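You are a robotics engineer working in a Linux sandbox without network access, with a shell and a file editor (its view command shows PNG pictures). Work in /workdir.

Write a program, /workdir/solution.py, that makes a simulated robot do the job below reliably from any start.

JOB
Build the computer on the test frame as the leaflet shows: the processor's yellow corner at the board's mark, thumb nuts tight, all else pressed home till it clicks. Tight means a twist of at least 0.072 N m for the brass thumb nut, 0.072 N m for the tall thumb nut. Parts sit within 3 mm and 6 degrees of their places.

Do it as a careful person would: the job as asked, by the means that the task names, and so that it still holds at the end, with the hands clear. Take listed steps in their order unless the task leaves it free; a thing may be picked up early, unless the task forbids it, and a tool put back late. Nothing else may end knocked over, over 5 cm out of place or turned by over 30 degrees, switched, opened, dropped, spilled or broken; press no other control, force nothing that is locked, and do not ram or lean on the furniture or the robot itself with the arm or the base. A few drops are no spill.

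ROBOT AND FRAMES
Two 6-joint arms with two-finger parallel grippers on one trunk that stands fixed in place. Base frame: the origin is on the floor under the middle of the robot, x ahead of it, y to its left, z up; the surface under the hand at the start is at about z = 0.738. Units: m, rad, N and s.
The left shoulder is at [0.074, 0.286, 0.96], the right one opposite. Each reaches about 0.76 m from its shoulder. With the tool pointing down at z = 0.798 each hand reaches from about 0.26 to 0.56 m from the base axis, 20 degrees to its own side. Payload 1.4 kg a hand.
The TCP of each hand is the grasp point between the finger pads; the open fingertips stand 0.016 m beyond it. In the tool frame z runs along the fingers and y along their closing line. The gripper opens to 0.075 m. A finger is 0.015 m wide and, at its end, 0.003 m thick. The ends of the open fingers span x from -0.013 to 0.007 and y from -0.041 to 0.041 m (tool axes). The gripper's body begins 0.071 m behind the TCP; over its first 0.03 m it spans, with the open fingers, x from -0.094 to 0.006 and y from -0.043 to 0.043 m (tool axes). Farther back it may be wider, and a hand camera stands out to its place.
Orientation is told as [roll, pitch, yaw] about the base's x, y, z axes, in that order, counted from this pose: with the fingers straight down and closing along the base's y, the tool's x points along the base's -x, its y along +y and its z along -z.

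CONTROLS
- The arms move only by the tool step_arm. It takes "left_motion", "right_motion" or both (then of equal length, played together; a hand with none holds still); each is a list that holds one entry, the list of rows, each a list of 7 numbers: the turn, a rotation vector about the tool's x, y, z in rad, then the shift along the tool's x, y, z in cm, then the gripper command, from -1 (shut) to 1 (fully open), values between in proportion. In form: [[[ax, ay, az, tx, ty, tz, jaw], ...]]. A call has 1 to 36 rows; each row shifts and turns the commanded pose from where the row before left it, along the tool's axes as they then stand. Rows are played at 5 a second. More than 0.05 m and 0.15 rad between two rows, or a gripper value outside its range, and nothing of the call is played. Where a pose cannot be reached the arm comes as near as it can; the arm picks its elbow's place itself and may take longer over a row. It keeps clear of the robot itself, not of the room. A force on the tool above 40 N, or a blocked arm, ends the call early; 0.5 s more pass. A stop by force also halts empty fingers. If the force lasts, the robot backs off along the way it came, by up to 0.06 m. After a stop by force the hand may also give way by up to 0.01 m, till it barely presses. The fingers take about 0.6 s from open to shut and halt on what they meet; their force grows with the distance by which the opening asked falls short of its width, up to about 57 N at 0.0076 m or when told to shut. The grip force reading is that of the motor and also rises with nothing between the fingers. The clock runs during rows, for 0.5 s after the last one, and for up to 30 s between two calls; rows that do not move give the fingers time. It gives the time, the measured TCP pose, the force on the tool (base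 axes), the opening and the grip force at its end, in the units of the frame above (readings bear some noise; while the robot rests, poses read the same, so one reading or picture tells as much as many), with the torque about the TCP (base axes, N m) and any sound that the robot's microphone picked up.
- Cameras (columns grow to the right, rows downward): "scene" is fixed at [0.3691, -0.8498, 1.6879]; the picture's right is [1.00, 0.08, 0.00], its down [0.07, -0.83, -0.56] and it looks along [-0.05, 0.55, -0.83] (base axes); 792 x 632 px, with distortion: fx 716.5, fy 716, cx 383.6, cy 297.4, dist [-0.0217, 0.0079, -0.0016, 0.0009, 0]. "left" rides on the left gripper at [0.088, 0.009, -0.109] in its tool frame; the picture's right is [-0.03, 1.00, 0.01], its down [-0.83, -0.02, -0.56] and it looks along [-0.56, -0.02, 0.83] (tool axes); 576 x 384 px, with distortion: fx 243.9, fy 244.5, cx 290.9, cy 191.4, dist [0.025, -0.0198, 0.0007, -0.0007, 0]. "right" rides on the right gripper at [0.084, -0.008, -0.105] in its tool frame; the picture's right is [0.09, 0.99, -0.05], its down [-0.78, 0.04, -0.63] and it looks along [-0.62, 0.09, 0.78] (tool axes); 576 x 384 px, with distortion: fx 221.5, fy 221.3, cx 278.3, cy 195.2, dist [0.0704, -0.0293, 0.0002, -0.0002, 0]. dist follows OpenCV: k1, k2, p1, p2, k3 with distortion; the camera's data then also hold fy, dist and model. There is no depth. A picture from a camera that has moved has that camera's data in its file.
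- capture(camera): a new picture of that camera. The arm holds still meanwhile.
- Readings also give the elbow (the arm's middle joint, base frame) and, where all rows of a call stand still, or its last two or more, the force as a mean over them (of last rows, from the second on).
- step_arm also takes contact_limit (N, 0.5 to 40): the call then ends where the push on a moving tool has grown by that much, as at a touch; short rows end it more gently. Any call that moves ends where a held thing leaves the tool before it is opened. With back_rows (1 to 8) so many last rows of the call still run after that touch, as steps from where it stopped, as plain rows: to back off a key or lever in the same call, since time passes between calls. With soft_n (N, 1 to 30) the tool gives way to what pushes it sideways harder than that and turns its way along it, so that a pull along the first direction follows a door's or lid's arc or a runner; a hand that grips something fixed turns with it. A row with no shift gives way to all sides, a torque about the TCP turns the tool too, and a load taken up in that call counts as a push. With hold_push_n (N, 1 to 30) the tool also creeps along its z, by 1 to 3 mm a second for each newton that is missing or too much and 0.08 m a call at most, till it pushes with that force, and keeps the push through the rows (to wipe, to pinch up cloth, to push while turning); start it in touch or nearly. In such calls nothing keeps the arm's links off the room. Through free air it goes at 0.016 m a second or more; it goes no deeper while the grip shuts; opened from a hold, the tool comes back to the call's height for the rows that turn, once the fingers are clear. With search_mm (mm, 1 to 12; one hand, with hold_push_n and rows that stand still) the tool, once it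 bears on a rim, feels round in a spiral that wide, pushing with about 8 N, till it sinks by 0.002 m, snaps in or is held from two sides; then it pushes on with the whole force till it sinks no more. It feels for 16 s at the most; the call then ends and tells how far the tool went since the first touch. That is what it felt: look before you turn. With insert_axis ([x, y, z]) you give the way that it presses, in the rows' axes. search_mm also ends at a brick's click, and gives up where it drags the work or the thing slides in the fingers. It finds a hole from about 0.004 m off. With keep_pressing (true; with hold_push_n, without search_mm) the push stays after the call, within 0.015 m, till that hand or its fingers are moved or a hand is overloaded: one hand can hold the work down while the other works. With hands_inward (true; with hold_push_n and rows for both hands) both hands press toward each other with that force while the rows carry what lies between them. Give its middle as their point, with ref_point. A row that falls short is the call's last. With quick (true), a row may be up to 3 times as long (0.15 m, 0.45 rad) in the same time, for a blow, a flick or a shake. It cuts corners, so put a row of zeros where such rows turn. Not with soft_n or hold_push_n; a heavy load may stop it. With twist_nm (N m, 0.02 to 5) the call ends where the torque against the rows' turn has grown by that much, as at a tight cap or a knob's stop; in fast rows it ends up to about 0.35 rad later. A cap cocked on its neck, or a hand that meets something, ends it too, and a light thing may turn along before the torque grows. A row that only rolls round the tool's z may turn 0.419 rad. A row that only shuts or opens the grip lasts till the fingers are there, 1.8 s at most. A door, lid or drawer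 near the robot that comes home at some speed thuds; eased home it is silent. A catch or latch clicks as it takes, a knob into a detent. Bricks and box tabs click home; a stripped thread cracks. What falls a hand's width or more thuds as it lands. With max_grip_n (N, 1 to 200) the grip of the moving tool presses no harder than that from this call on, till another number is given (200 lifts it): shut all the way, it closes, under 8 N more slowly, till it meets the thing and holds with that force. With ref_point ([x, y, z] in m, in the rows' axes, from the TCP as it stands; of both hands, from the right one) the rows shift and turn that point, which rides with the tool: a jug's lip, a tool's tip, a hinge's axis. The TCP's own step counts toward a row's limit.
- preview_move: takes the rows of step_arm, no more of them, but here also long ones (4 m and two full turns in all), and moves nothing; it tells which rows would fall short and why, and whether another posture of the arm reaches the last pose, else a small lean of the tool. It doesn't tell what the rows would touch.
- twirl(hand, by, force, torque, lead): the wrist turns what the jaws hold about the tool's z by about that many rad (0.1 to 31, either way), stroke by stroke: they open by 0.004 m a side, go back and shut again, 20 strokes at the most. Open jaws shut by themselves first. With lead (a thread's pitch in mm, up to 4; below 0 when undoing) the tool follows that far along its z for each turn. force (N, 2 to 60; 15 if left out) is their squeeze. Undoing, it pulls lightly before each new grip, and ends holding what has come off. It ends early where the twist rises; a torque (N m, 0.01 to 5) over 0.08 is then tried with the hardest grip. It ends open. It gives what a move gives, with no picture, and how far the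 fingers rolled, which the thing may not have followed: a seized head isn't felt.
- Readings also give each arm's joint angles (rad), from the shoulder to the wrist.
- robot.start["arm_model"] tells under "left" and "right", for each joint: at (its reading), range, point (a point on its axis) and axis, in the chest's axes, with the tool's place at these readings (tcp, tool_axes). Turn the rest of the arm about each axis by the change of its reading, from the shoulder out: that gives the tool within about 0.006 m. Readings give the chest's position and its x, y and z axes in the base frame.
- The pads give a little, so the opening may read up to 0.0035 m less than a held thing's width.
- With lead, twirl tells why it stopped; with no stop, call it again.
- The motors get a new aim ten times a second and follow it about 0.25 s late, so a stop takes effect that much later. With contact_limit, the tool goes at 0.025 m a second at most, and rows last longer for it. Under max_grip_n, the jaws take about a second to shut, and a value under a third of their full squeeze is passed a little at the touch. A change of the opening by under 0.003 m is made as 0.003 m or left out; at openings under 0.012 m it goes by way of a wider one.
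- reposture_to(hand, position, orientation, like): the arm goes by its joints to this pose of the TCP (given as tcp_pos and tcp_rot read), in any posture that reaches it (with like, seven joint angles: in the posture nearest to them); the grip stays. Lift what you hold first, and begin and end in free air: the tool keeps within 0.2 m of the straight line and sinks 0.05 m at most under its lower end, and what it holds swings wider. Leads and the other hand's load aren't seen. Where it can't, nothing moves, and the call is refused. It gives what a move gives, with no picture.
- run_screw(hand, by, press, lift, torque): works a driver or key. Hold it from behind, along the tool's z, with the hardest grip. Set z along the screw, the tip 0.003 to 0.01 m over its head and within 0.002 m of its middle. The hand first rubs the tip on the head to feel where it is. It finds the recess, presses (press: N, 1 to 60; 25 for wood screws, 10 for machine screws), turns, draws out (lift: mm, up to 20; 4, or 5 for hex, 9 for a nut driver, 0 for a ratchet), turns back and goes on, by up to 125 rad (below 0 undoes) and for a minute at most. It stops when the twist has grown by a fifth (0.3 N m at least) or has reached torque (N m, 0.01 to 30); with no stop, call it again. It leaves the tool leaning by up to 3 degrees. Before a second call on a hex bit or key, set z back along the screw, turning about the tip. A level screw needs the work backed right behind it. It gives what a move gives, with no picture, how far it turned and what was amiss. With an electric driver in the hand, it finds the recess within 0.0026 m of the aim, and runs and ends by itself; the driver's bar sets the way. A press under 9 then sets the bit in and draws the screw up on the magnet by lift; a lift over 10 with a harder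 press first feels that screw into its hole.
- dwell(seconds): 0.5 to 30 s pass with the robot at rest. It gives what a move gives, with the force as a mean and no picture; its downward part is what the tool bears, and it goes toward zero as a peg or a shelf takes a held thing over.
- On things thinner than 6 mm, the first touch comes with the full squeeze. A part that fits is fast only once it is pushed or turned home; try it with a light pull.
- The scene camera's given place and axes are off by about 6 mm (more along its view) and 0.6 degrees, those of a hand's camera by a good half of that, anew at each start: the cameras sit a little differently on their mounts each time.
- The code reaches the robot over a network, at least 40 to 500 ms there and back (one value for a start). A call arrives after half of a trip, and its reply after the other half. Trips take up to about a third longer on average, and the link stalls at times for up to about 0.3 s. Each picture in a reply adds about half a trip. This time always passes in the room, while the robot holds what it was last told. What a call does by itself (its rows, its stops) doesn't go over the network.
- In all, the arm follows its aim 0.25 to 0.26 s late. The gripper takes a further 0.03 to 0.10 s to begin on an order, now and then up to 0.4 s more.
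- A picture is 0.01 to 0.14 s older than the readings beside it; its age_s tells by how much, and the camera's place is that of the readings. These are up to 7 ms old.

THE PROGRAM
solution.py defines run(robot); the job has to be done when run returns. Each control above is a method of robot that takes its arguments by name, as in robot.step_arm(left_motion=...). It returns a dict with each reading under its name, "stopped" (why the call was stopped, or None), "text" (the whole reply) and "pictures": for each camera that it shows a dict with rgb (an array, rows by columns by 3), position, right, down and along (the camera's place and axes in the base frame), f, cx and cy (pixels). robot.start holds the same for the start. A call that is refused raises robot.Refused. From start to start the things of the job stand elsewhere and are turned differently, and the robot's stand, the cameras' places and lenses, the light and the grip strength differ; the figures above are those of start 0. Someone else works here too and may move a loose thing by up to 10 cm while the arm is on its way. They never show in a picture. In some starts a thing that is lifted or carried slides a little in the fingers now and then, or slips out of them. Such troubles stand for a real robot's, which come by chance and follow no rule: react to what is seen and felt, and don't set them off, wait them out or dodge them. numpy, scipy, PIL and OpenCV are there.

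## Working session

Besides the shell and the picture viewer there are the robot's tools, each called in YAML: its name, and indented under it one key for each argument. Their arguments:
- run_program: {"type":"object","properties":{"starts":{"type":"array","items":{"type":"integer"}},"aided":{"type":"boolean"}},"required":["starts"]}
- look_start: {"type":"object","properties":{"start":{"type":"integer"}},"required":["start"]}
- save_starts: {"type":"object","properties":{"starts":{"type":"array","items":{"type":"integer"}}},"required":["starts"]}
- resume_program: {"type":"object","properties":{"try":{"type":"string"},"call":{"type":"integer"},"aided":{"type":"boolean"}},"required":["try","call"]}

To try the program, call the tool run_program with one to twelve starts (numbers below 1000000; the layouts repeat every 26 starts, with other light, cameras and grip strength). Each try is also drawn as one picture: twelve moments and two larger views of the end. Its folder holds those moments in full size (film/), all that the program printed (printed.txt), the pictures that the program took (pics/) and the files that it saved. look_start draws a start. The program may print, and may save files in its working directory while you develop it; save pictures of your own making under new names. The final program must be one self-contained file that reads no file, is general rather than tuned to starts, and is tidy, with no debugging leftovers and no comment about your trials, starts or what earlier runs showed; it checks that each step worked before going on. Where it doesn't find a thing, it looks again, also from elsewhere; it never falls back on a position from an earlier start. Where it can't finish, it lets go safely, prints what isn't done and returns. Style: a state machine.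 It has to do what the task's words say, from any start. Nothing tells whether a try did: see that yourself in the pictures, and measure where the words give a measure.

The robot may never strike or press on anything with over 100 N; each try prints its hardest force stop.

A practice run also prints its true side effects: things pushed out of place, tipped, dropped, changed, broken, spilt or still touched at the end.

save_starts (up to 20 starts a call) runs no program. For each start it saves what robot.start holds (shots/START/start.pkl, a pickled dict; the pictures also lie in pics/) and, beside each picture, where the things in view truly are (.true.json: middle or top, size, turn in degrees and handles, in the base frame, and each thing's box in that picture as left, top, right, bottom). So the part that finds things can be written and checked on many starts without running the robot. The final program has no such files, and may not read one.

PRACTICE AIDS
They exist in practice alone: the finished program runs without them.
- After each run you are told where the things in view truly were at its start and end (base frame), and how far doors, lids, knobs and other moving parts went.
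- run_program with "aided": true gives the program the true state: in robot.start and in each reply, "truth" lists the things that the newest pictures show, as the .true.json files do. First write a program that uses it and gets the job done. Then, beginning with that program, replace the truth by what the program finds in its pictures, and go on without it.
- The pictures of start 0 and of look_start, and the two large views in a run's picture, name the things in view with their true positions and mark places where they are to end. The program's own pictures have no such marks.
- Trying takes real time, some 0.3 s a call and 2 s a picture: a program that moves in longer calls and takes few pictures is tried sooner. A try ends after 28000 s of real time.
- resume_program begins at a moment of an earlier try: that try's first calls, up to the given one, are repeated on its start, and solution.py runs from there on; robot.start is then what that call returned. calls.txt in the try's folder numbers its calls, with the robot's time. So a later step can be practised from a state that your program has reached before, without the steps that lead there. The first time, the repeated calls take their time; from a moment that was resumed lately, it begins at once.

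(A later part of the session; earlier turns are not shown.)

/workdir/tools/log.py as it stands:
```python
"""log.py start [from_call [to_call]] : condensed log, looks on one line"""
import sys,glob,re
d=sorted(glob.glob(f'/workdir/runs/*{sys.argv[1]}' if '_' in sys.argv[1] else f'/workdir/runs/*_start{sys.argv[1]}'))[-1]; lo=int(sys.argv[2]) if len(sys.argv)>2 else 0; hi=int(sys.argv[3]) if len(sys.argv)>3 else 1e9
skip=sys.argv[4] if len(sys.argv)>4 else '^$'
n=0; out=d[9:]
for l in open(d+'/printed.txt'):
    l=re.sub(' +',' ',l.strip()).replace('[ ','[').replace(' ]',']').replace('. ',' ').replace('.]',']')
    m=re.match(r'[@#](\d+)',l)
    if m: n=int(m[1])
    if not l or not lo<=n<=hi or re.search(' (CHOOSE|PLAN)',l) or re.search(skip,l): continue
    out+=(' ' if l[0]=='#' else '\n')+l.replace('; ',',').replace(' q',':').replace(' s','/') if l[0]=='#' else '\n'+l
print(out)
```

```bash
cd /workdir && sed -n 346,680p src/l_handling.py
```

```text
    if not inspect(world, arm, thing):
        raise Setback(f"the {thing.kind.name} did not stay where it was set down")


def hand_over(world, thing, leg):
    """Pass a part to the other hand."""
    def aim():
        return thing.T @ leg.taker.tool(world.size)

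    def retreat(T, distance):
        return T @ shift((0, 0, -distance))

    giver, taker = leg.arm, world.other(leg.arm)
    carry(world, thing, leg.meeting)
    sure = inspect(world, giver, thing) and thing.kind is not MEMORY and not thing.failures
    if not holding(giver, thing) or not (sure or reassess(world, thing)):
        raise Setback(f"the {thing.kind.name} does not sit in the fingers as it should")
    taker.jaws = gape(world, leg.taker) + 0.004
    travel(world, taker, retreat(aim(), ARMS_LENGTH))
    if not inspect(world, taker, thing):
        raise Setback(f"the {taker.hand} hand does not see the {thing.kind.name}")
    taker.line(retreat(aim(), 0.04))
    inspect(world, taker, thing)
    advance(world, taker, thing, aim, retreat)
    close_on(world, taker, thing, leg.taker)
    giver.grip(gape(world, leg.grasp) + 0.004)
    giver.follow([*straight(giver.T, retreat(giver.T, 0.02), 0.007), retreat(giver.T, 0.04), retreat(giver.T, ARMS_LENGTH)])
    check_hold(world, thing, giver)


# ---------------------------------------------------------------------------------------------
# Fitting, pressing and tightening
# ---------------------------------------------------------------------------------------------

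PECKS = np.array([turn(2, 2.4 * k)[:3, 0] * 0.45 * MM * max(k - 5, 0) ** 0.5 * bool(k % 5) for k in range(28)])
TIGHT, RUNNING_SQUEEZE, LEAST_TURNS, MOST_TURNS = 0.11, 22, 7, 11
SWEEP_PACE = np.array([0.04, 0.05, 0.07, 0.07, 0.08, 0.23])  # rad a row at which each joint still keeps the jaws on a nut


class Seat:
    """Where a part belongs, on another thing."""

    def __init__(self, world, kind, base, place):
        self.world, self.kind, self.base, self.place = world, kind, world.of_kind(base)[0], place
        self.part, self.way, self.done, self.setbacks = None, UPRIGHT, False, 0
        self.presses, self.wound, self.tight = 0, 0.0, False

    def placed(self):
        return self.base.placed() @ self.world.sized(self.place) @ self.way

    @property
    def T(self):
        return self.placed().T

    def marks(self):
        """The things by which the seat is located. The first carries the others."""
        return list(dict.fromkeys(self.base.chain() + self.world.of_kind(FRAME)))

    def bears(self, nut):
        """Whether a nut stands on the stud, where it may have caught the thread."""
        return norm((apply(inverse(self.T), nut.middle[None])[0] - nut.shape.middle) / (4, 4, 7)) < MM

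    def inspect(self, arm, *part):
        """Refine the poses of the marks, and of a part by them, from one new picture. Tells whether the part was seen."""
        view = self.world.look(arm)
        shown = [self.world.track(view, mark) for mark in self.marks()]
        if False in shown and True not in shown:
            logged(self.world, arm, self.marks())  #DBG
            raise Setback(f"the {self.marks()[0].kind.name} does not show where it was")
        seen = any(self.world.track(view, one) for one in part)
        logged(self.world, arm, [*self.marks(), *part])  #DBG
        return seen


def bear_down(arm, hand, point, force):
    """With the hand straight above or below a pose, push down at a point until it sinks no more."""
    for _ in range(5):
        height = arm.T[2, 3]
        arm.exert(raised(hand, height - hand[2, 3]), -force * UP, point)
        if arm.T[2, 3] > height - 0.4 * MM:
            return


def push(thing, T, force):
    bear_down(thing.parent, T @ inverse(thing.pose.T), T[:3, 3], force)


def peck(arm, hand, point):
    """Lift the hand a little, bring it down at a pose, and push lightly."""
    if arm.T[2, 3] < hand[2, 3] - 0.002:
        arm.line(raised(arm.T, hand[2, 3] + 0.003 - arm.T[2, 3]), 0.003, free=False)
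    hand = arm.unswung(hand, point)
    way = [*arm.nodded(arm.T, [max(hand[2, 3] + 0.004 - arm.T[2, 3], 0)]), *arm.nodded(hand, np.array([5, 5, 3, 1, -0.5, -2]) * MM)]
    arm.exert(way[-1], -1.5 * UP, point, way)
    bear_down(arm, hand, point, 4)


def overhang(thing):
    """How far the fingertips reach below a held part."""
    return -apply(inverse(thing.pose.T), FINGERTIP)[:, 2].min()


def insert(world, thing, seat):
    """Guide a held part into its seat, feeling round for it if it lands on the rim, and press it home.

    A long part that its hand's camera sees end on is first held up for the other hand to look at, and feels round
    with its far end, which the fingers hide."""
    def aim(height, offset=0.0, swing=0.0):
        return shift(offset + height * UP) @ seat.T @ turn(2, swing) @ inverse(thing.pose.T)

    def sight():
        for eye in [*helpers, arm]:
            if eye is not arm:
                eye.unforeseen.loosen(np.eye(6) * 0.006 ** 2)
            view = world.look(eye)
            *shown, seen = [world.track(view, one) for one in [*seat.marks(), thing]]
            logged(world, eye, [*seat.marks(), thing])  #DBG
            if eye is not arm and not seen:
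                helpers.clear()
        if False in shown and True not in shown:
            raise Setback(f"the {seat.marks()[0].kind.name} does not show where it was")
        if not holding(arm, thing) or arm.room(np.array([aim(0), aim(mouth + 0.003)])).min() < 0.008:
            raise Setback(f"the {thing.kind.name} has slid too far in the fingers")
        return (thing.T - seat.T)[:3, 3]

    arm, mouth, drift = thing.parent, thing.kind.mouth * world.size, np.zeros(3)
    helpers, hover = [], mouth + 0.005 + 0.02 * thing.shape.radius
    if thing.kind is MEMORY and thing.grasp.lean > 0.3:
        go(world, arm, lifted(arm, aim(0), aim(0.07)[2, 3]))
        helpers += witnesses(world, thing)
        thing.doubt(0.2 * len(helpers))
        sight()
        helpers.clear()
    carry(world, thing, raised(seat.T, mouth + 0.016))
    sight()
    arm.line(aim(hover), 0.002)
    arm.settle(aim(hover), 3, 4, 3)
    sight()
    away = unit((seat.T - arm.camera().T)[:3, 3] * (1, 1, 0))
    for count, spot in enumerate(PECKS + 0.8 * np.outer(PECKS @ away, away)):
        swing = np.cross(away, spot)[2] / thing.shape.radius * (thing.kind is MEMORY)
        peck(arm, aim(mouth, spot + drift, swing), seat.T[:3, 3])
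        helpers += witnesses(world, thing) if count in (2, 13) and not helpers else []
        if count % 7 == 6 and helpers:
            thing.doubt(0.5)
        miss = sight()
        trace('peck', *spot[:2] * 1e3, to_twist(inverse(seat.T) @ thing.T) * 1e3)  #DBG
        if thing.kind is MEMORY and miss[2] > mouth + 1.5 * MM:
            push(thing, thing.T, 10)
            miss = sight()
        if count and miss[2] < -5 * MM and not clicked(arm):
            raise Setback(f"the {thing.kind.name} cannot be where it seems to be")
        if count > 3 and miss[2] > mouth + 0.01:
            raise Setback(f"something keeps the {thing.kind.name} far above its seat")
        entered = miss[2] < mouth - 1.2 * MM and norm(miss[:2]) < 2.5 * MM
        if thing.kind.clicks and (entered or count % 3 == 2 and norm(miss[:2]) < 0.8 * MM) and norm(thing.grasp.point[:2]) < 0.03:
            seat.part = thing  # if the arm is stopped now, the part is left where it is
            arm.grip(0)
            if press(arm, arm.T, seat.T[:3, 3]) or entered and not thing.kind.handed:
                return
            seat.part = None
            miss = sight()
        if clicked(arm) or (miss[2] < max(mouth - 2.5 * MM, 1.3 * MM) and norm(miss[:2]) < 2.5 * MM):
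            return
        if (miss[2] < overhang(thing) + 1 * MM or thing.kind in (PROCESSOR, GUARD) and count > 2) and norm(miss[:2]) < 0.75 * MM:
            return
        if norm((miss - spot)[:2]) > 3.5 * MM:
            arm.line(raised(arm.T, 0.01), 0.004, free=False)
            arm.settle(aim(hover), 2, 4, 3)
        drift = np.clip(drift + 0.4 * (spot - miss) * (1, 1, 0), -2 * MM, 2 * MM)
    raise Setback(f"the {thing.kind.name} does not go into its seat")


def clicked(arm):
    return "snap" in arm.heard or "click" in arm.heard


def press(arm, hand, point):
    """With the hand about a pose, press down on a point, harder and harder. Tells whether it clicked."""
    start = arm.T[2, 3]
    for force in np.unique(np.minimum((9, 15, 20, 24, 27, 30, 33), arm.strength(hand, point))):
        if clicked(arm) or norm(arm.reply[arm.hand + "_force"]) > 35 or arm.T[2, 3] < min(start, hand[2, 3]) - 0.005:
            break
        bear_down(arm, hand, point, force)
        trace('press', force, (arm.T - hand)[:3, 3] * 1e3, arm.reply[arm.hand + "_force"])  #DBG
    bear_down(arm, hand, point, 2)
    return clicked(arm)


def rub(arm, hand, T):
    """Work a part at T off any guide on which it has caught, with the fingertips going to and fro on it."""
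    bear_down(arm, hand, T[:3, 3], 4)
    hand = raised(hand, (arm.T - hand)[2, 3])
    for axis, (place, pull) in itertools.product((0, 1, 0), ((3, 2), (-3, -2), (0, 1))):
        arm.haul(shift(place * MM * T[:3, axis]) @ hand, pull * T[:3, axis] - 4 * UP)
        trace('rub', (arm.T - hand)[:3, 3] @ T[:3, :3] * 1e3)  #DBG
    arm.relax()


def press_home(world, thing, seat):
    """Press on the middle of a part that stands in the mouth of its seat, with the fingertips or with the jaws shut on
    it. Returns the arm that did it."""
    def aim():
        return thing.T @ leg.turned @ leg.grasp.tool(world.size)

    grips = Grips(world, thing, thing.kind.presses)
    costs, ways = grips.at(thing.T)
    for a, g in np.argwhere(np.isfinite(costs) & thing.kind.clicks):
        costs[a, g] += 0.4 * max(30 - world.arms[a].strength(thing.T @ ways[a, g] @ grips.tools[g], thing.middle), 0)
    if not np.isfinite(costs.min()):
        raise Setback(f"no fingertip reaches the top of the {thing.kind.name}")
    a, g = np.unravel_index(costs.argmin(), costs.shape)
    arm, leg = world.arms[a], Leg(world.arms[a], grips.grasps[g], ways[a, g])
    trace('presser', 'LR'[a], leg.grasp.lean / DEG, leg.grasp.width * 1e3, costs.min())  #DBG
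    arm.jaws = 0.001
    thing.failures[arm.hand, leg.grasp] += 1
    if leg.grasp.width:
        seize(world, thing, leg)
        arm.grip(0)
        if not press(arm, arm.T, thing.middle):
            upright = min(seat.T @ thing.kind.turns, key=lambda T: astray(thing.T, T))
            rub(arm, arm.nearest(upright @ inverse(thing.pose.T)), upright)
            press(arm, arm.T, thing.middle)
        let_go(world, thing, seat.base)
        return arm
    go(world, arm, raised(aim(), 0.022))
    inspect(world, arm, *thing.chain())
    arm.line(raised(aim(), 0.003), 0.006)
    arm.settle(raised(aim(), 0.003), 0.7, 1.5)
    arm.line(raised(aim(), -0.002), 0.0015, free=False)
    if thing.kind is PROCESSOR:
        rub(arm, aim(), thing.T)
    else:
        press(arm, aim(), apply(aim(), leg.grasp.bite[None])[0])
    arm.line(raised(aim(), 0.022), 0.008)
    return arm


def sits(world, thing, seat, arm, height):
    """Whether a part is seen within some height over its seat: from where a hand is, or else from elsewhere."""
    directions = []
    for attempt in range(3):
        arm = observe(world, thing.middle, 0.16, directions, 0.65, thing) if attempt else arm
        directions.append(unit(thing.middle - arm.camera().T[:3, 3]))
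        seen = seat.inspect(arm, thing)
        miss = min(to_twist(inverse(seat.T) @ thing.T @ thing.kind.turns), key=norm)
        trace('sits', miss * 1e3)  #DBG
        skew = norm(miss[:2 if thing.kind in NUTS else 3])
        if seen and norm(miss[3:5]) < 2.5 * MM and miss[5] < height and skew < 0.025 + max(MM, height - 2 * MM) / thing.shape.radius:
            return True
    return False


def stroke_for(world, nut, seat):
    """The arm and grasp that can turn a nut farthest at a time, and the angles that the stroke goes through."""
    grips, angles = Grips(world, nut), np.arange(360, -360, -10) * DEG
    hands = (raised(seat.T, 0.001) @ turn(2, angles[:36]))[:, None] @ grips.tools
    costs = np.tile(grips.by_clearance(hands, grips.by_reach(hands), grips.clutter), (2, 1, 1))
    best, best_merit = None, 0
    for a, g in np.argwhere(np.isfinite(costs).sum(0) > 8):
        arm, grasp = world.arms[a], grips.grasps[g]
        jumps = abs(np.diff(arm.angles(np.tile(hands[:, g], (2, 1, 1))), axis=0, prepend=0)).max(1)
        good = (costs[:, a, g] < grasp.cost + grasp.lean ** 2 + 1.4) & (jumps < 0.35)
        camera_gaps = np.tile(grips.clutter.gap(hands[:, g], hand_balls(arm, 0)[-3:]), 2)
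        for margin, favour in ((0.022, 1), (0.014, 0.5), (0, 0.2)):
            for run in np.split(np.arange(72), np.flatnonzero(~good | (camera_gaps < margin))):
                run = run[1:][:21]
                merit = (len(run) - 2) / (1 + costs[run, a, g].mean() + 3 * max(abs(grasp.lean) - 0.35, 0)) if len(run) > 4 else 0
                if favour * merit > best_merit:
                    best, best_merit = (arm, grasp, angles[run]), favour * merit
    return best


def twist_borne(arm, leads):
    """The twist about the upright that best explains how much more the commands lead the joints."""
    J = adjoint(pose(arm.T[:3, :3], -0.01 * arm.T[:3, 2])) @ jacobian(arm.hand, arm.q)
    likely = np.diag([0.1, 0.1, 1, 5, 5, 5]) ** 2
    return -(likely @ J @ np.linalg.solve(J.T @ likely @ J + np.diag(0.5 * arm.band(arm.q) * STIFFNESS) ** 2, leads * STIFFNESS))[2]


def tighten(world, nut, seat, arm, grasp, angles):
    """Run a nut down its stud, stroke by stroke, until the pads slip on it. Tells whether it bears enough twist."""
    def hand(angle):
        return raised(seat.T, (1.5 if arm.jaws else -0.5) * MM) @ turn(2, angle) @ grasp.tool(world.size)

    def sweep(start, end):
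        fine = np.linspace(start, end, 40)
        rows = np.r_[0, np.cumsum((abs(np.diff(arm.angles(hand(fine)), axis=0)) / SWEEP_PACE).max(1))]
        arm.follow(hand(np.interp(np.linspace(0, rows[-1], int(rows[-1]) + 2), rows, fine)), free=False, quick=True)

    def pinch(squeeze):
        arm.grip(0, squeeze)
        if arm.opening < 0.006:
            raise Setback(f"the jaws missed the {nut.kind.name}")

    def leads():
        """Mean lead of the commands in small steps over one facet of the nut's head."""
        readings = []
        for step in (9, 18, 27, 36):
            arm.follow([hand(trial - step * DEG)], free=False)
            readings.append(arm.lead())
        arm.grip(wide)
        sweep(trial - 36 * DEG, trial)
        return np.mean(readings, 0)

    first, last, trial, twist = angles[0], angles[-1], angles.mean() + 18 * DEG, 0.0
    arm.jaws = wide = gape(world, grasp)
    go(world, arm, backed_off(hand(first)))
    seat.inspect(arm, nut)
    advance(world, arm, seat.base, lambda: hand(first), backed_off)
    nut.attach(seat.base, seat.placed() @ shift(UP * MM), spread(1, (0.5, 0.5, 1.5)))
    strokes = 0 if seat.wound and not seat.tight else 1
    while True:
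        for _ in range(strokes):
            pinch(RUNNING_SQUEEZE)
            seat.wound += (first - last) / (2 * np.pi)
            sweep(first, last)
            arm.grip(wide)
            sweep(last, first)
        if seat.wound > LEAST_TURNS or not strokes:
            sweep(first, trial)
            seat.inspect(arm)
            arm.settle(hand(trial), 1.5, 1.5, 2)
            idle = leads()
            pinch(200)
            twist = twist_borne(arm, leads() - idle)
            trace('twist %.1f %.3f' % (seat.wound, twist))  #DBG
            if twist > TIGHT or seat.wound > MOST_TURNS:
                break
            sweep(trial, first)
        seat.inspect(arm)
        arm.settle(hand(first), 1.5, 1.5, 2)
        strokes = round(4.5 / (first - last))
    arm.line(backed_off(arm.T), 0.008)
    return twist > TIGHT
```

```bash
cd /workdir && python tools/log.py 524 1661 1700 | cut -c1-200 | tail -50; python tools/log.py 524 1880 1915 | cut -c1-200
```

```text
runs/072_start524 #1661 r mainb:57/6,heat:48/2,cooli:73/18,test:66/0,fan g:76/1
sits [2.7 0.8 -5.7 -0.5 0.1 1.4]
@1661 t3675 real4391 PRESS fan guard
presser L 30.0 0.0 1.0 #1665 l mainb:69/4,heat:59/7,cooli:57/3,fan g:77/0
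press 9.0 [0.6 0.5 -0.1] [1.0, -0.1, 9.7]
press 15.0 [-0.3 0.6 -0.5] [-1.9, 1.3, 14.6]
!! 1670 ['heard: snap']
press 20.0 [-0.4 0.4 -1.4] [-3.2, 1.1, 19.3]
@1674 t3702 real4418 CHECK fan guard
@1674 t3702 real4422 TAKE boot stick 4.0 R20[0,0,33]_R40[0,0,33]= #1676 r/lott:74/6,netwo -,boot:73/3 #1681 r/lott:73/10,boot:73/3 #1683 r/lott:74/6,boot:67/3 #1686 r boot:56/4
loose 73.7 1.0 0.0
loose 75.2 1.7 9.8
loose 75.1 1.4 20.7 #1693 r boot:64/2
held [-0.3 0.3 -0.1] cinf
@1693 t3732 real4445 SET_DOWN boot stick #1695 r netwo:74/14,boot:63/61
runs/072_start524
@1886 t4084 real4782 CHECK memory module #1888 r boot:74/3
@1888 t4088 real4786 TAKE boot stick 6.3 R-40[0,0,37]_R40[0,0,33]= #1890 r netwo:57/1,boot:68/3 #1894 r boot:65/2 #1896 r boot:62/2 #1899 r boot:56/4 #1901 r boot:69/61
held [0.3 -0.8 0.4] cinf
@1901 t4106 real4798 SET_DOWN boot stick #1903 r netwo:77/4,slott:81/4,boot:69/3 #1910 r boot:47/33
@1910 t4122 real4810 TAKE boot stick 1.5 R40[0,0,33]= #1912 r netwo:67/4,slott:68/8,boot NO:13/26
take: the boot stick is not where it was
@1912 t4128 real4814 RECOVER boot stick
```

```bash
cd /workdir && python tools/log.py 524 1693 1730 | cut -c1-260 | tail -50; python tools/log.py 524 1910 2130 | cut -c1-260; cat src/c_parts.py | sed -n 1,242p | grep -n -i -A14 "STICK = "
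```

```text
runs/072_start524 #1693 r boot:64/2
held [-0.3 0.3 -0.1] cinf
@1693 t3732 real4445 SET_DOWN boot stick #1695 r netwo:74/14,boot:63/61 #1702 r boot NO:20/7
set_down: the boot stick did not stay where it was set down
@1702 t3744 real4455 RECOVER boot stick #1707 l mainb:68/2 #1709 r/lott:72/12
@1709 t3756 real4462 SEARCH boot stick
guess 1.71 1.71 1.71 1.70 1.40 1.23 [329.6 -382.7]
found [329 -383 755] up [0 -1 0] w1.12 cinf
@1717 t3774 real4479 TAKE memory module 8.1 R35[-45,0,25]= #1719 r/lott:66/17,netwo:71/5,memor:78/3 #1724 r/lott:68/6,memor:73/4 #1729 r/lott:68/2,memor:69/7
runs/072_start524 #1910 r boot:47/33
@1910 t4122 real4810 TAKE boot stick 1.5 R40[0,0,33]= #1912 r netwo:67/4,slott:68/8,boot NO:13/26
take: the boot stick is not where it was
@1912 t4128 real4814 RECOVER boot stick #1917 r mainb:69/3 #1919 r/lott:78/4
@1919 t4140 real4821 SEARCH boot stick
guess 1.68 1.67 1.66 1.65 1.44 1.43 [379.5 -215.3]
found [380 -215 753] up [-0 -1 -0] w1.12 cinf #1929 r boot:65/4
@1929 t4169 real4848 TAKE boot stick 6.5 R-40[0,0,37]_R40[0,0,33]= #1931 r netwo:72/49,slott:77/2,boot:71/2 #1933 r boot:71/3 #1935 r boot:67/3 #1938 r boot:74/39 #1940 r boot:65/3
held [0.1 0.7 0.3] cinf
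@1940 t4188 real4859 SET_DOWN boot stick #1942 r netwo:76/27,slott:82/5,boot:65/1 #1949 r boot:41/32
@1949 t4203 real4870 TAKE boot stick 1.5 R40[0,0,33]= #1951 r netwo:69/4,slott:69/8,boot NO:15/28
take: the boot stick is not where it was
@1951 t4209 real4873 RECOVER boot stick #1956 r mainb:69/3 #1958 r/lott:77/5
@1958 t4222 real4880 SEARCH boot stick
guess 1.74 1.73 1.71 1.68 1.45 1.45 [378.6 -214.3]
found [379 -214 753] up [-0 -1 -0] w1.12 cinf #1968 r boot:66/2
@1968 t4251 real4904 TAKE boot stick 7.8 R-40[0,0,37]_R30[0,0,33]= #1970 r netwo:72/33,slott:75/2,boot:70/3 #1972 r boot:70/2 #1974 r boot:66/2 #1977 r boot:72/34 #1979 r boot:64/3
held [0 0.1 0.1] cinf
@1979 t4270 real4915 SET_DOWN boot stick #1981 r netwo:77/16,slott:82/7,boot:64/3 #1988 r boot:42/286
@1988 t4284 real4926 TAKE boot stick 3.0 R30[0,0,33]= #1990 r netwo:67/4,slott:62/5,boot NO:16/45
take: the boot stick is not where it was
@1990 t4290 real4929 RECOVER boot stick #1994 r mainb:69/3 #1996 r/lott:77/5
@1996 t4300 real4934 SEARCH boot stick
guess 1.69 1.69 1.67 1.67 1.44 1.40 [376.3 -214]
found [377 -214 753] up [-0 -1 -0] w1.12 cinf #2006 r boot:66/5
@2006 t4330 real4960 TAKE boot stick 8.5 R-40[0,0,37]_R30[0,0,33]= #2008 r netwo:72/3,slott:77/2,boot:70/5 #2011 r boot:71/3 #2015 r boot:65/3 #2019 r boot:63/2 #2021 r boot:71/52
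held [0 0.8 0.2] cinf
@2021 t4354 real4972 SET_DOWN boot stick #2023 r netwo:76/3,slott:82/4,boot:67/3 #2030 r boot:40/41
@2030 t4369 real4983 TAKE boot stick 3.0 R30[0,0,33]= #2032 r netwo:68/2,slott:63/3,boot NO:14/56
take: the boot stick is not where it was
@2032 t4374 real4986 RECOVER boot stick #2036 r mainb:69/2 #2038 r/lott:78/4
@2038 t4385 real4992 SEARCH boot stick
guess 1.64 1.63 1.62 1.62 1.36 1.35 [380.7 -215.7]
found [381 -215 753] up [-0 -1 -0] w1.09 cinf #2048 r boot:64/3
@2048 t4415 real5015 TAKE boot stick 7.8 R-40[0,0,37]_R50[0,0,33]= #2050 r netwo:72/47,slott:76/2,boot:68/2 #2053 r boot:71/3 #2055 r boot:66/1 #2058 r boot:73/44 #2060 r boot:64/1
held [0.2 0.3 0.3] cinf
@2060 t4432 real5026 SET_DOWN boot stick #2062 r netwo:78/19,slott:82/6,boot:62/1 #2070 r boot NO:38/49
set_down: the boot stick did not stay where it was set down
@2070 t4448 real5038 RECOVER boot stick #2074 r mainb:54/1 #2076 r/lott:80/1
@2076 t4458 real5044 SEARCH boot stick
guess 1.63 1.63 1.60 1.60 1.29 1.28 [379 -216.9]
found [379 -217 753] up [-0 -1 -0] w1.09 cinf #2086 r boot:70/2
@2086 t4485 real5070 TAKE boot stick 8.9 R-40[0,0,37]_R50[0,0,33]= #2088 r netwo:75/26,slott:76/4,boot:72/3 #2093 r boot:71/1 #2095 r boot:64/1 #2101 r boot:63/1 #2103 r boot:69/74
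held [-0.2 1.1 1.2] cinf
@2103 t4512 real5086 SET_DOWN boot stick #2105 r netwo:76/12,slott:82/5,boot:65/6 #2112 r boot:53/335
@2112 t4526 real5097 TAKE boot stick 3.0 R50[0,0,33]= #2114 r netwo:57/13,slott:72/7,boot NO:19/72
take: the boot stick is not where it was
@2114 t4532 real5100 RECOVER boot stick #2119 r mainb:69/4 #2121 r/lott:77/2
@2121 t4545 real5107 SEARCH boot stick
guess 1.70 1.68 1.66 1.65 1.42 1.40 [381.6 -213.8]
found [381 -214 753] up [-0 -1 -0] w1.12 cinf
228:STICK = Kind("boot stick", stick_solids(), pinch([(0, 0, 33)], ALONG_Y, 7.7, DEEP) + pinch([(0, 0, 33)], ALONG_X, 16.1, DEEP)
229-             + pinch([(0, 0, z) for z in (37, 14)], ALONG_X, 16.1, VERY_TIP, ALL_ROUND, 0.5, 1)
230-             + pinch([(0, 0, z) for z in (35, 17)], ALONG_Y, 7.7, MIDWAY, ALL_ROUND, 1.5, 1),
231-             turns=2, tumbles=[ON_Y_FACES[0], ON_X_FACES[0]], stable=(0, 1), perch=3.5, mouth=10, handed=True)
232-CARD = Kind("network card", card_solids(), pinch([(0, -4, 34)], ALONG_X, 7.7, DEEP) + pinch([(0, -5, 36)], ALONG_X, 7.7, MIDWAY, cost=0.2)
233-            + [grasp for x in (-4, 4) for grasp in pinch([(x, 26.1, 22.1)], ALONG_Y + ALONG_Z, 16.8, VERY_TIP, ALL_ROUND, 1, 1)],
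234-            lookalikes=[turn(1, np.pi)], rests=ON_X_FACES, stable=(0, 1), wobble=5, mouth=6.5, handed=True)
235-TRAY = Kind("slotted stand", tray_solids(), pinch([(-35, -32.1, 7)], ALONG_X, 49.8, VERY_TIP, FINE)
236-            + pinch([(-35, -32.1, 7)], ALONG_Y, 9.6, VERY_TIP, cost=0.5) + pinch([(50, -32.1, 8)], ALONG_X, 20.8, VERY_TIP, FINE, 1),
237-            lookalikes=yaws(2)[1:], wobble=0.05, squeeze=40)
238-CARRIER = Kind("chip carrier", carrier_solids())
239-SHOULDER_BAR = Shape(shoulder_bar_solids())
240-NUTS = (BRASS_NUT, TALL_NUT)
241-KIT = [FRAME, BOARD, GUARD, CARD, FAN, STORAGE, SINK, TRAY, MEMORY, MEMORY, STICK, PROCESSOR, CARRIER,
242-       *[BRASS_NUT] * 4, *[TALL_NUT] * 2]
```

```bash
cd /workdir && cat src/j_transfer.py
```

```text
# ---------------------------------------------------------------------------------------------
# Choosing hand and grasp, and where to set a part down when one grasp cannot do it all
# ---------------------------------------------------------------------------------------------

STAND_OFF, ARMS_LENGTH, LEG_COST = 0.035, 0.07, 2.5
ORIENTATIONS = pose(Rotation.from_quat(np.random.default_rng(0).normal(size=(1500, 4))).as_matrix(), np.zeros((1500, 3)))
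SLIDES = np.array([shift(distance * way[:3, 0]) @ turn(2, angle * DEG) for distance in (0, 0.018, 0.034, 0.06, 0.09, 0.12, 0.16)
                   for way in yaws(12 if distance else 1) for angle in (0, -10, 10, -20, 20, -35, 35, -50, 50)])


def backed_off(poses, distance=STAND_OFF):
    """Where a hand comes from to take hold, and goes to after letting go: back along the fingers, and up."""
    return shift(distance * unit(UP - poses[..., :3, 2])) @ poses


def gape(world, grasp, skew=0.0):
    """How far the jaws open to pass over a part that is skewed against them by some angle."""
    return min(round(grasp.width * world.size / np.cos(skew) + 0.022 * np.tan(skew) + 0.009, 3), FULL_OPENING)


class Leg:
    """What one hand does with a part. It takes the part turned some way round, with the hand off the grasp by a
    misfit. It brings the part to a station, to a meeting with the other hand's grasp, or some way round to its seat.
    With no grasp, it draws the part to a station from the pose `touch`."""

    def __init__(self, arm, grasp, turned=UPRIGHT, misfit=UPRIGHT):
        self.arm, self.grasp, self.turned, self.misfit = arm, grasp, turned, misfit
        self.station = self.meeting = self.taker = self.way = self.touch = None


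class Grips:
    """The cost of holding a part with each arm and grasp, for any poses of the part."""

    def __init__(self, world, thing, grasps=None):
        self.world, self.thing, self.grasps = world, thing, grasps or thing.kind.grasps
        self.tools = np.array([grasp.tool(world.size) for grasp in self.grasps])
        if isinstance(thing.parent, Arm):
            self.tools[self.grasps.index(thing.grasp)] = inverse(thing.pose.T)
        self.clutter = Clutter.around(world, but=[thing])
        self.clutter.level = np.clip(apply(thing.T, thing.shape.corners)[:, 2].min(), world.level - 0.003, world.level)
        own = np.array([[grasp.cost + thing.failures[arm.hand, grasp] for grasp in self.grasps] for arm in world.arms])
        self.own = self.by_clearance(self.tools[None], own[None], Clutter(-np.inf, [(np.eye(4), thing.shape.blocks)]))[0]

    def by_reach(self, hands):
        """Costs by pose, arm and grasp, of hand poses given by pose and grasp."""
        lean, slant = angle_from_up(-hands[..., :3, 2]), abs(hands[..., 2, 1])
        costs = np.stack([np.where((lean < 1.2) & (slant < 0.65), lean ** 2 + 4 * slant, np.inf)] * 2, 1) + self.own
        for a, arm in enumerate(self.world.arms):
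            for height in (0, 0.025):
                p, g = np.nonzero(np.isfinite(costs[:, a]))
                room = arm.room(raised(hands[p, g], height))
                costs[p, a, g] += np.where(room > 0.03, 5 * np.maximum(0.25 - room, 0), np.inf)
        return costs

    def by_clearance(self, hands, costs, clutter, skew=0.0):
        """These costs, raised where the hand comes close to clutter."""
        costs, openings = costs.copy(), np.array([gape(self.world, grasp, skew) for grasp in self.grasps])
        for (a, arm), opening in itertools.product(enumerate(self.world.arms), np.unique(openings)):
            balls = hand_balls(arm, opening)
            balls[:, 3] += 0.03 * np.maximum(-balls[:, 2], 0)
            pairs = np.argwhere(np.isfinite(costs[:, a]) & (openings == opening))
            for p, g in (batch.T for batch in np.array_split(pairs, len(pairs) // 1000 + 1)):
                gap = clutter.gap(hands[p, g], balls, 0.002)
                if clutter is self.clutter:
                    gap = np.minimum(gap, clutter.gap(backed_off(hands[p, g], 0.02), balls, 0.002))
                costs[p, a, g] += np.where(gap > -0.001, 400 * (0.002 - gap), np.inf)
        return costs

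    def by_sight(self, hands, costs):
        """These costs, raised where something stands between a hand's camera and its fingertips."""
        costs = costs.copy()
        for a, arm in enumerate(self.world.arms):
            line = np.c_[np.linspace(arm.mount.T[:3, 3], END * MM * UP, 20)[2:-2], np.zeros(16)]
            p, g = np.nonzero(np.isfinite(costs[:, a]))
            costs[p, a, g] += np.minimum(250 * (0.005 - self.clutter.gap(hands[p, g], line, 0.005)), 1.5) * (1 + (self.thing.kind in NUTS))
        return costs

    def at(self, T):
        """Costs by arm and grasp of holding the part in a pose, and the ways round that cost least."""
        hands = (T @ self.thing.kind.turns)[:, None] @ self.tools
        costs = self.by_sight(hands, self.by_clearance(hands, self.by_reach(hands), self.clutter))
        return costs.min(0), self.thing.kind.turns[costs.argmin(0)]

    def taking(self):
        """Like at(), for the part as it lies, with the misfits that the closing jaws put right."""
        hands = (self.thing.T @ self.thing.kind.turns)[:, None] @ self.tools
        bites = shift(np.array([grasp.bite for grasp in self.grasps]))
        pivots, wide = shift((hands @ bites)[..., :3, 3]), np.array([grasp.width > 0.025 for grasp in self.grasps])
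        best, turned, misfits = np.full(self.own.shape, np.inf), *np.zeros((2, *self.own.shape, 4, 4))
        if isinstance(self.thing.parent, Arm):
            best[self.world.arms.index(self.thing.parent), self.grasps.index(self.thing.grasp)] = 0
            return best, turned + UPRIGHT, misfits + UPRIGHT
        for skew, side in itertools.product(np.arange(0, 36 if self.thing.parent is self.world.table else 1, 7) * DEG, (1, -1)):
            skewed = pivots @ turn(2, side * skew) @ inverse(pivots) @ hands
            costs = self.by_reach(skewed) + 12 * skew + np.where(wide & (skew > 0.3), np.inf, 0)
            costs = self.by_clearance(skewed, np.where(costs < best, costs, np.inf), self.clutter, skew)
            better, way = costs.min(0) < best, costs.argmin(0)
            best[better], turned[better] = costs.min(0)[better], self.thing.kind.turns[way][better]
            misfits[better] = (inverse(hands) @ skewed)[way, np.arange(len(wide))][better]
        return best, turned, misfits


def free_spots(world, thing, shunned=()):
    """Places on the table with room for a part, spread out: the roomiest, then tighter ones that both arms reach.

    shunned: circles to keep out of."""
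    spots = np.array(list(itertools.product(np.arange(0.2, 0.66, 0.02), np.arange(-0.6, 0.61, 0.02), [world.level + 0.01])))
    clutter, chart = Clutter.around(world, but=[thing]), world.chart
    clutter.level = -np.inf
    room = np.minimum(clutter.gap(shift(spots), np.zeros((1, 4)), 0.2), chart.to_edge[chart.cells(spots)])
    for middle, radius in shunned:
        room = np.minimum(room, norm(spots[:, :2] - middle[:2]) - radius)
    stretch = np.max([norm(spots[:, :2] - place[:2]) for place in SHOULDER.values()], 0)
    roomy = np.minimum(room - thing.shape.radius, 0.06) - 0.02 * norm(spots[:, :2] - (0.36, 0))
    shared = np.minimum(room - 0.6 * thing.shape.radius, 0.03) - 0.1 * np.maximum(stretch - 0.52, 0) - (stretch > 0.63)
    chosen = []
    for merits, most in ((roomy, 16), (shared, 22)):
        for spot in spots[np.argsort(-merits)[:(merits > 0.012).sum()]]:
            if len(chosen) < most and all(norm(spot - other) > 0.03 + 0.15 * norm(spot[:2] - (0.36, 0)) for other in chosen):
                chosen.append(spot)
    return np.array(chosen).reshape(-1, 3)


def stations(world, thing, shunned=()):
    """Poses in which a part may be set down on the table."""
    shape, poses, beside = thing.shape, [], Clutter(-np.inf, Clutter.around(world, but=[thing]).groups, world.chart)
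    for spot, rest in itertools.product(free_spots(world, thing, shunned), thing.kind.rests[list(thing.kind.stable)]):
        height = world.level - ((shape.corners - shape.middle) @ rest[2, :3]).min()
        ways = yaws(12)[:max(12 // len(thing.kind.turns), 1) if rest[2, 2] > 0.9 else 12]
        lying = shift((*spot[:2], height)) @ ways @ rest @ shift(-shape.middle)
        poses += list(lying[beside.gap(lying, part_balls(shape)) > 0.009])
    return [T for T in poses if thing.parent is not world.table or astray(thing.T, T @ thing.kind.turns).min() > 0.3]


@functools.cache
def passing_costs(world, kind):
    """Costs, by the left hand's grasp and the right hand's, of passing a part from one to the other."""
    tools = np.array([grasp.tool(world.size) for grasp in kind.grasps])
    openings = np.array([gape(world, grasp) for grasp in kind.grasps])
    facing = tools[:, :3, 2] @ tools[:, :3, 2].T
    gaps = np.zeros_like(facing)
    for left, right in itertools.product(np.unique(openings), repeat=2):
        blocks, balls = np.vstack([Shape(finger_solids(left)).blocks, HAND_BLOCKS[1:]]), hand_balls(world.arms[1], right)
        balls[:, 3] += 0.15 * np.maximum(-balls[:, 2], 0)
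        for g in np.flatnonzero(openings == left):
            others = (openings == right) & (facing[g] < 0.6)
            gaps[g, others] = Clutter(-np.inf, [(tools[g], blocks)]).gap(tools[others], balls, 0.012)
    return np.where(gaps > 0.003, LEG_COST + 150 * (0.012 - gaps) + (facing + 0.2) ** 2, np.inf)


def meeting(world, thing, tools):
    """A pose in the air, over the table if may be, in which the left and the right hand can hold a part from these poses."""
    def clear(arm, hand, other_hand):
        way, balls = hand @ shift([(0, 0, 0), (0, 0, -ARMS_LENGTH)]), hand_balls(arm, 0.03)
        other_arm = Clutter(-np.inf, [forearm(world.other(arm), other_hand)])
        return clutter.gap(way, balls).min() > 0.025 and other_arm.gap(way, balls, 0.07).min() > 0.06

    places = [(x, y, world.level + z) for x in (0.3, 0.37, 0.44) for y in (-0.1, 0, 0.1) for z in (0.15, 0.2)]
    poses = (shift(places)[:, None] @ ORIENTATIONS @ shift(-thing.shape.middle)).reshape(-1, 4, 4)
    over_table, clutter = world.chart.to_edge[world.chart.cells(np.array(places))], Clutter.around(world, but=[thing])
    costs = np.repeat(15 * np.maximum(0.06 - over_table, 0), len(ORIENTATIONS))
    for arm, tool in zip(world.arms, tools):
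        hands = poses @ tool
        room = np.minimum(arm.room(hands), arm.room(hands @ shift((0, 0, -ARMS_LENGTH))))
        costs += np.where(room > 0.15, 4 * np.maximum(0.5 - room, 0), np.inf) + (1 + (hands @ arm.mount.T)[:, 2, 2]) ** 2
    for k in np.argsort(costs)[:min(np.isfinite(costs).sum(), 40)]:
        left, right = poses[k] @ tools
        if clear(world.arms[0], left, right) and clear(world.arms[1], right, left):
            return poses[k], costs[k]
    return None, np.inf


class Route:
    """The cheapest way to bring a part to a pose. Where circles are shunned, it first goes to a station outside them.

    A hold is an arm with a grasp, numbered arm by arm. The hold changes at stations on the table or from hand to
    hand; each such change is checked in full only once it is part of the cheapest way."""

    def __init__(self, world, thing, goal, shunned=()):
        self.world, self.thing, self.shunned, self.grips = world, thing, shunned, Grips(world, thing)
        self.taking, self.turned, self.misfits = self.grips.taking()
        self.ending, self.ways = self.grips.at(goal)
        steepness = np.array([max(abs(grasp.lean) - 0.7, 0) for grasp in self.grips.grasps])
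        self.count, self.ending = len(steepness), 1.5 * self.ending + 20 * thing.kind.clicks * steepness ** 2
        self.ending += 35 * (thing.kind is MEMORY) * steepness
        if isinstance(thing.parent, Arm) and thing.failures[thing.parent.hand, thing.grasp] >= 2:
            self.ending[self.taking == 0] += 4 * LEG_COST
        roundabout = shunned or not (self.taking + self.ending).min() < self.taking.min() + self.ending.min() + LEG_COST
        self.places = stations(world, thing, shunned) if roundabout else []
        turns = thing.kind.turns[::len(thing.kind.turns) // 12 or 1]
        self.holding = np.array([self.grips.by_reach((T @ turns)[:, None] @ self.grips.tools).min(0).ravel() for T in self.places]
                                + [np.full(2 * self.count, np.inf)])
        self.passing = np.full((2 * self.count, 2 * self.count), np.inf)
        if roundabout and thing.kind not in NUTS:
            costs = passing_costs(world, thing.kind) + (self.grips.own[0][:, None] + self.grips.own[1]) / 4
            costs += 3 * LEG_COST * (not thing.kind.handed)
            self.passing[:self.count, self.count:], self.passing[self.count:, :self.count] = costs, costs.T
            self.passing[np.tile([grasp.bite[2] > TIP * MM for grasp in self.grips.grasps], 2)] += 3 * LEG_COST
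        self.station_ways, self.meetings = {}, {}

    def cheapest(self):
        """The holds of the cheapest way, each with the station at which it ends, if at any."""
        onward, choices = self.ending.ravel(), []
        for legs_before in (3, 2, 1, 0):
            leaving = self.holding + onward
            options = self.holding + leaving.min(1)[:, None] + LEG_COST
            if legs_before or not self.shunned:
                options = np.vstack([options, self.passing + onward[:, None], self.ending.ravel()])
            onward = options.min(0)
            choices.insert(0, (options.argmin(0), leaving.argmin(1)))
        hold, way = (self.taking.ravel() + onward).argmin(), []
        self.cost = self.taking.ravel()[hold] + onward[hold]
        for chosen, leavers in choices if np.isfinite(self.cost) else ():
            station = chosen[hold] if chosen[hold] < len(self.holding) else None
            way.append((hold, station))
            hold = chosen[hold] - len(self.holding) if station is None else leavers[station]
            if hold == 2 * self.count:
                return way
        return way + [(hold, None)] if way else []

    def checked(self, way):
        """Whether all changes of hold on a way have been checked. If not, the first that was not is checked now."""
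        for (hold, station), (after, _) in zip(way, way[1:] + [(None, None)]):
            if station is not None and station not in self.station_ways:
                costs, ways = self.grips.at(self.places[station])
                self.holding[station], self.station_ways[station] = costs.ravel(), ways.reshape(-1, 4, 4)
                return False
            if station is None and after is not None and (hold, after) not in self.meetings:
                T, cost = meeting(self.world, self.thing, self.grips.tools[np.sort((hold, after)) % self.count])
                self.meetings[hold, after] = self.meetings[after, hold] = T
                self.passing[[hold, after], [after, hold]] += max(cost - 1.5, 0) / 2
                return False
        return True

    def first_leg(self):
        way = self.cheapest()
        while not self.checked(way):
            way = self.cheapest()
        if not way:
            return None
        (hold, station), grasps = way[0], self.grips.grasps
        a, g = divmod(hold, self.count)
        self.thing.note = '%.1f ' % self.cost + ''.join('LR'[k // self.count] + '%.0f' % (grasps[k % self.count].lean / DEG) + str((grasps[k % self.count].point * 1e3).round().astype(int).tolist()).replace(' ', '') + ('=' if s is None else '_') for k, s in way) + ('~%.0f' % (norm(to_twist(self.misfits[a, g])[:3]) / DEG)).replace('~0', '')  #DBG
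        leg = Leg(self.world.arms[a], grasps[g], self.turned[a, g], self.misfits[a, g])
        if station is not None:
            leg.station = self.places[station] @ self.station_ways[station][hold]
        elif len(way) > 1:
            leg.meeting, leg.taker = self.meetings[hold, way[1][0]], grasps[way[1][0] % self.count]
        else:
            leg.way = self.ways[a, g]
        return leg


def astray(home, T):
    """How far pose(s) of a thing are from where it first stood, as a share of what may remain at the end."""
    moved = to_twist(inverse(home) @ T)
    return np.maximum(norm(moved[..., :3]) / (30 * DEG), norm(moved[..., 3:]) / 0.05)


def clear_slides(world, thing, poses):
    """Whether a thing, with all that it carries, can slide to each of some poses; and the clutter that stays behind."""
    clutter, chart = Clutter.around(world, but=thing.load()), world.chart
    widest = max(thing.load(), key=lambda one: one.shape.radius)
    points = apply(inverse(thing.T) @ widest.T, part_balls(widest.shape)[:, :3])
    balls, beside = np.c_[points, np.zeros(len(points))], Clutter(-np.inf, clutter.groups, chart)
    least = min(0.012, beside.gap(thing.T, balls) - 0.001)
    inside = chart.to_edge[chart.cells(poses[:, :3, 3])] >= min(widest.shape.radius, chart.to_edge[chart.cells(thing.T[:3, 3])])
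    return np.array([ok and beside.gap(straight(thing.T, T, 0.02), balls).min() > least for ok, T in zip(inside, poses)]), clutter


def sliding(world, thing, riders=(), leeway=0.75):
    """The leg that slides a thing to where parts that ride on it, each given with its pose, are best within reach.
    None if it stands well enough."""
    home = thing.T if thing.home is None else min(thing.home @ thing.lookalikes, key=lambda T: -np.trace(inverse(T) @ thing.T))
    poses = np.array([thing.T, *home @ SLIDES])
    far = astray(home, poses)
    costs = np.where(far < leeway, far + 1.5 * (far > 0.75), np.inf)
    for rider, T in riders:
        grips, allowed = Grips(world, rider), np.flatnonzero(np.isfinite(costs))
        hands = (T @ rider.kind.turns[::len(rider.kind.turns) // 12 or 1])[:, None] @ grips.tools
        cramped = grips.by_clearance(hands, np.zeros((len(hands), *grips.own.shape)), grips.clutter)
        for some in (allowed[first:first + 25] for first in range(0, len(allowed), 25)):
            reach = grips.by_reach(((poses[some] @ inverse(thing.T))[:, None, None] @ hands).reshape(-1, *hands.shape[1:]))
            costs[some] += 2 * (reach.reshape(len(some), -1) + np.minimum(cramped.ravel(), 6)).min(1)
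        costs += 40 * np.maximum(remoteness(poses @ inverse(thing.T) @ T) - 0.54, 0) * (rider.kind in NUTS)
    order = np.argsort(costs)[:min((costs < costs[0] - 1).sum(), 250)]
    if not len(order):
        return None
    grips, (clear, clutter) = Grips(world, thing), clear_slides(world, thing, poses[order])
    taking, hands = grips.at(thing.T)[0], poses[order, None] @ grips.tools
    totals = grips.by_clearance(hands, grips.by_reach(hands) + taking + np.where(clear, 2 * costs[order], np.inf)[:, None, None], clutter)
    if not np.isfinite(totals.min()):
        return None
    k, a, g = np.unravel_index(totals.argmin(), totals.shape)
    leg = Leg(world.arms[a], grips.grasps[g])
    leg.station = poses[order[k]]
    trace('slide', 'LR'[a], grips.grasps[g].lean / DEG, grips.grasps[g].width * 1e3, to_twist(inverse(thing.T) @ leg.station)[2:5] * (57, 1e3, 1e3), costs[0], costs[order[k]], taking[a, g])  #DBG
    return leg


def dragging(world, thing):
    """The leg in which shut fingertips, set behind a part or a ledge of it, draw it nearer. None if there is none."""
    arm = min(world.arms, key=lambda arm: norm(thing.middle - SHOULDER[arm.hand]))
    back, grips, balls = inward(arm, shift(thing.middle)), Grips(world, thing), hand_balls(arm, 0)
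    leans = turn(1, -np.array([40, 50, 56]) * DEG)[:, None] @ turn(2, np.array([-90, 90]) * DEG)
    tips = (turn(2, np.arctan2(-back[1], -back[0])) @ leans @ DOWN @ shift(-END * MM * UP)).reshape(-1, 4, 4)
    behind, heights = np.arange(-0.01, min(thing.shape.radius, 0.04) + 0.025, 0.003), world.level + np.arange(0.001, 0.04, 0.0015)
    part, best, best_merit = Clutter(world.level, [(thing.T, thing.shape.blocks)]), None, -np.inf
    for way in turn(2, np.arange(-75, 76, 15) * DEG)[:, :3, :3] @ back:
        moves = shift(np.outer((0.025, 0.05, 0.075), way))
        clear = clear_slides(world, thing, moves @ thing.T)[0]
        if not clear.any():
            continue
        move = moves[clear][-1]
        gain = 40 * move[:3, 3] @ back - 0.3 * min(grips.at(move @ thing.T)[0].min(), 7)
        for tip in tips:
            hands = shift((thing.middle * (1, 1, 0) - np.outer(behind, way))[:, None] + np.outer(heights, UP)) @ tip
            hands = hands[np.arange(len(behind)), (part.gap(hands, balls, 0.001) > 0).argmax(1)]
            ledges = np.maximum.accumulate(hands[:, 2, 3]) - hands[:, 2, 3]
            passage = shift(np.outer((0, 0.5, 1), move[:3, 3]))[:, None] @ raised(hands, 0.002)
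            usable = (arm.room(passage).min(0) > 0.02) & (grips.clutter.gap(passage, balls).min(0) > 0.002)
            merits = np.where(usable, gain + 500 * np.minimum(ledges, 0.008) - 20 * behind + tip[2, 2] ** 2, -np.inf)
            if merits.max() > best_merit:
                best, best_merit = Leg(arm, None), merits.max()
                best.station, best.touch = move @ thing.T, hands[merits.argmax()]
                best.note = move[:2, 3] * 1e3, behind[merits.argmax()] * 1e3, ledges[merits.argmax()] * 1e3, angle_from_up(-tip[:3, 2]) / DEG, arm.room(best.touch) * 1e3  #DBG
    trace('drag', *best.note if best else ())  #DBG
    return best
```

```bash
cd /workdir && rm -f v/a.png; python tools/raw.py 3 1 524:1903 524:1910 524:1912 524:1949 524:1981 524:1988 && sed -n '/def stick_solids/,/^$/p' src/c_parts.py; sed -n '/^class Kind/,/^FRAME/p' src/c_parts.py; grep -n "ON_Y_FACES\|ON_X_FACES" src/*.py | head -4
```

```text
def stick_solids():
    return [box(6, 2.25, (0, 11), "steel"), box(8.05, 3.85, (11, 43), "yellow")]

class Kind:
    """A sort of part.

    turns: in how many ways round it fits its seat. lookalikes: turns about its middle that hardly change its
    outline. rests: how it is laid out; tumbles: how else it may lie after a fall; stable: the numbers of those
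    of both in which it may be set down. perch: how high its holder keeps it (mm); wobble: how far it may tilt
    as it lies (degrees). squeeze: grip force (N). mouth: how far above its seat it meets its guides (mm).
    handed: whether it is thin and may pass from hand to hand. weight: in N, where it makes an arm sag.
    """

    def __init__(self, name, solids, grasps=(), turns=1, lookalikes=(), rests=(UPRIGHT,), tumbles=(), stable=(0,),
                 perch=0.0, wobble=0.5, squeeze=30, mouth=0.0, clicks=True, handed=False, weight=0.0):
        self.name, self.solids, self.shape, self.grasps, self.stable = name, solids, Shape(solids), list(grasps), stable
        self.turns, self.rests, self.usual_rests = yaws(turns), np.array([*rests, *tumbles]), len(rests)
        self.lookalikes = shift(self.shape.middle) @ np.array([UPRIGHT, *lookalikes]) @ shift(-self.shape.middle)
        self.perch, self.wobble, self.squeeze, self.mouth = perch * MM, wobble, squeeze, mouth * MM
        self.clicks, self.handed, self.weight = clicks, handed, weight
        self.presses = pinch([(0, 0, self.shape.high[2] / MM)], yaws(24)[:12], 0, END, range(-30, 61, 10), 3 * handed)
        self.presses += [grasp for grasp in self.grasps if handed and norm(grasp.point[:2]) < 0.01]


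def nut_kind(name, length, material):
    head = [(0, 0, length - 5.5)]
    grasps = (pinch(head, ALONG_Y, 12.8, MIDWAY, range(-30, 31, 10)) + pinch(head, ALONG_Y, 12.8, TIP, range(-135, 136, 5), 0.2, 1)
              + pinch([(0, 0, length / 2)], ALONG_Z, length, TIP, [0], 0.6))
    return Kind(name, nut_solids(length, material), grasps, turns=24, lookalikes=[OVERTURNED],
                rests=[ON_X_FACES[0], UPRIGHT], tumbles=[OVERTURNED], stable=(0, 1), wobble=1.5, squeeze=20, mouth=9,
                clicks=False)


FRAME = Kind("test frame", frame_solids(), [grasp for x, y in STUDS for grasp in pinch([(x, y, 20)], yaws(16)[:8], 7.2, MIDWAY)],
src/c_parts.py:156:ON_X_FACES = [turn(1, -np.pi / 2), turn(1, np.pi / 2)]
src/c_parts.py:157:ON_Y_FACES = [turn(0, -np.pi / 2), turn(0, np.pi / 2)]
src/c_parts.py:190:                rests=[ON_X_FACES[0], UPRIGHT], tumbles=[OVERTURNED], stable=(0, 1), wobble=1.5, squeeze=20, mouth=9,
src/c_parts.py:226:              lookalikes=[turn(2, np.pi), *shift(7 * MM * UP) @ OVERTURNED @ yaws(2)], tumbles=ON_Y_FACES, stable=(), perch=3.5,
```

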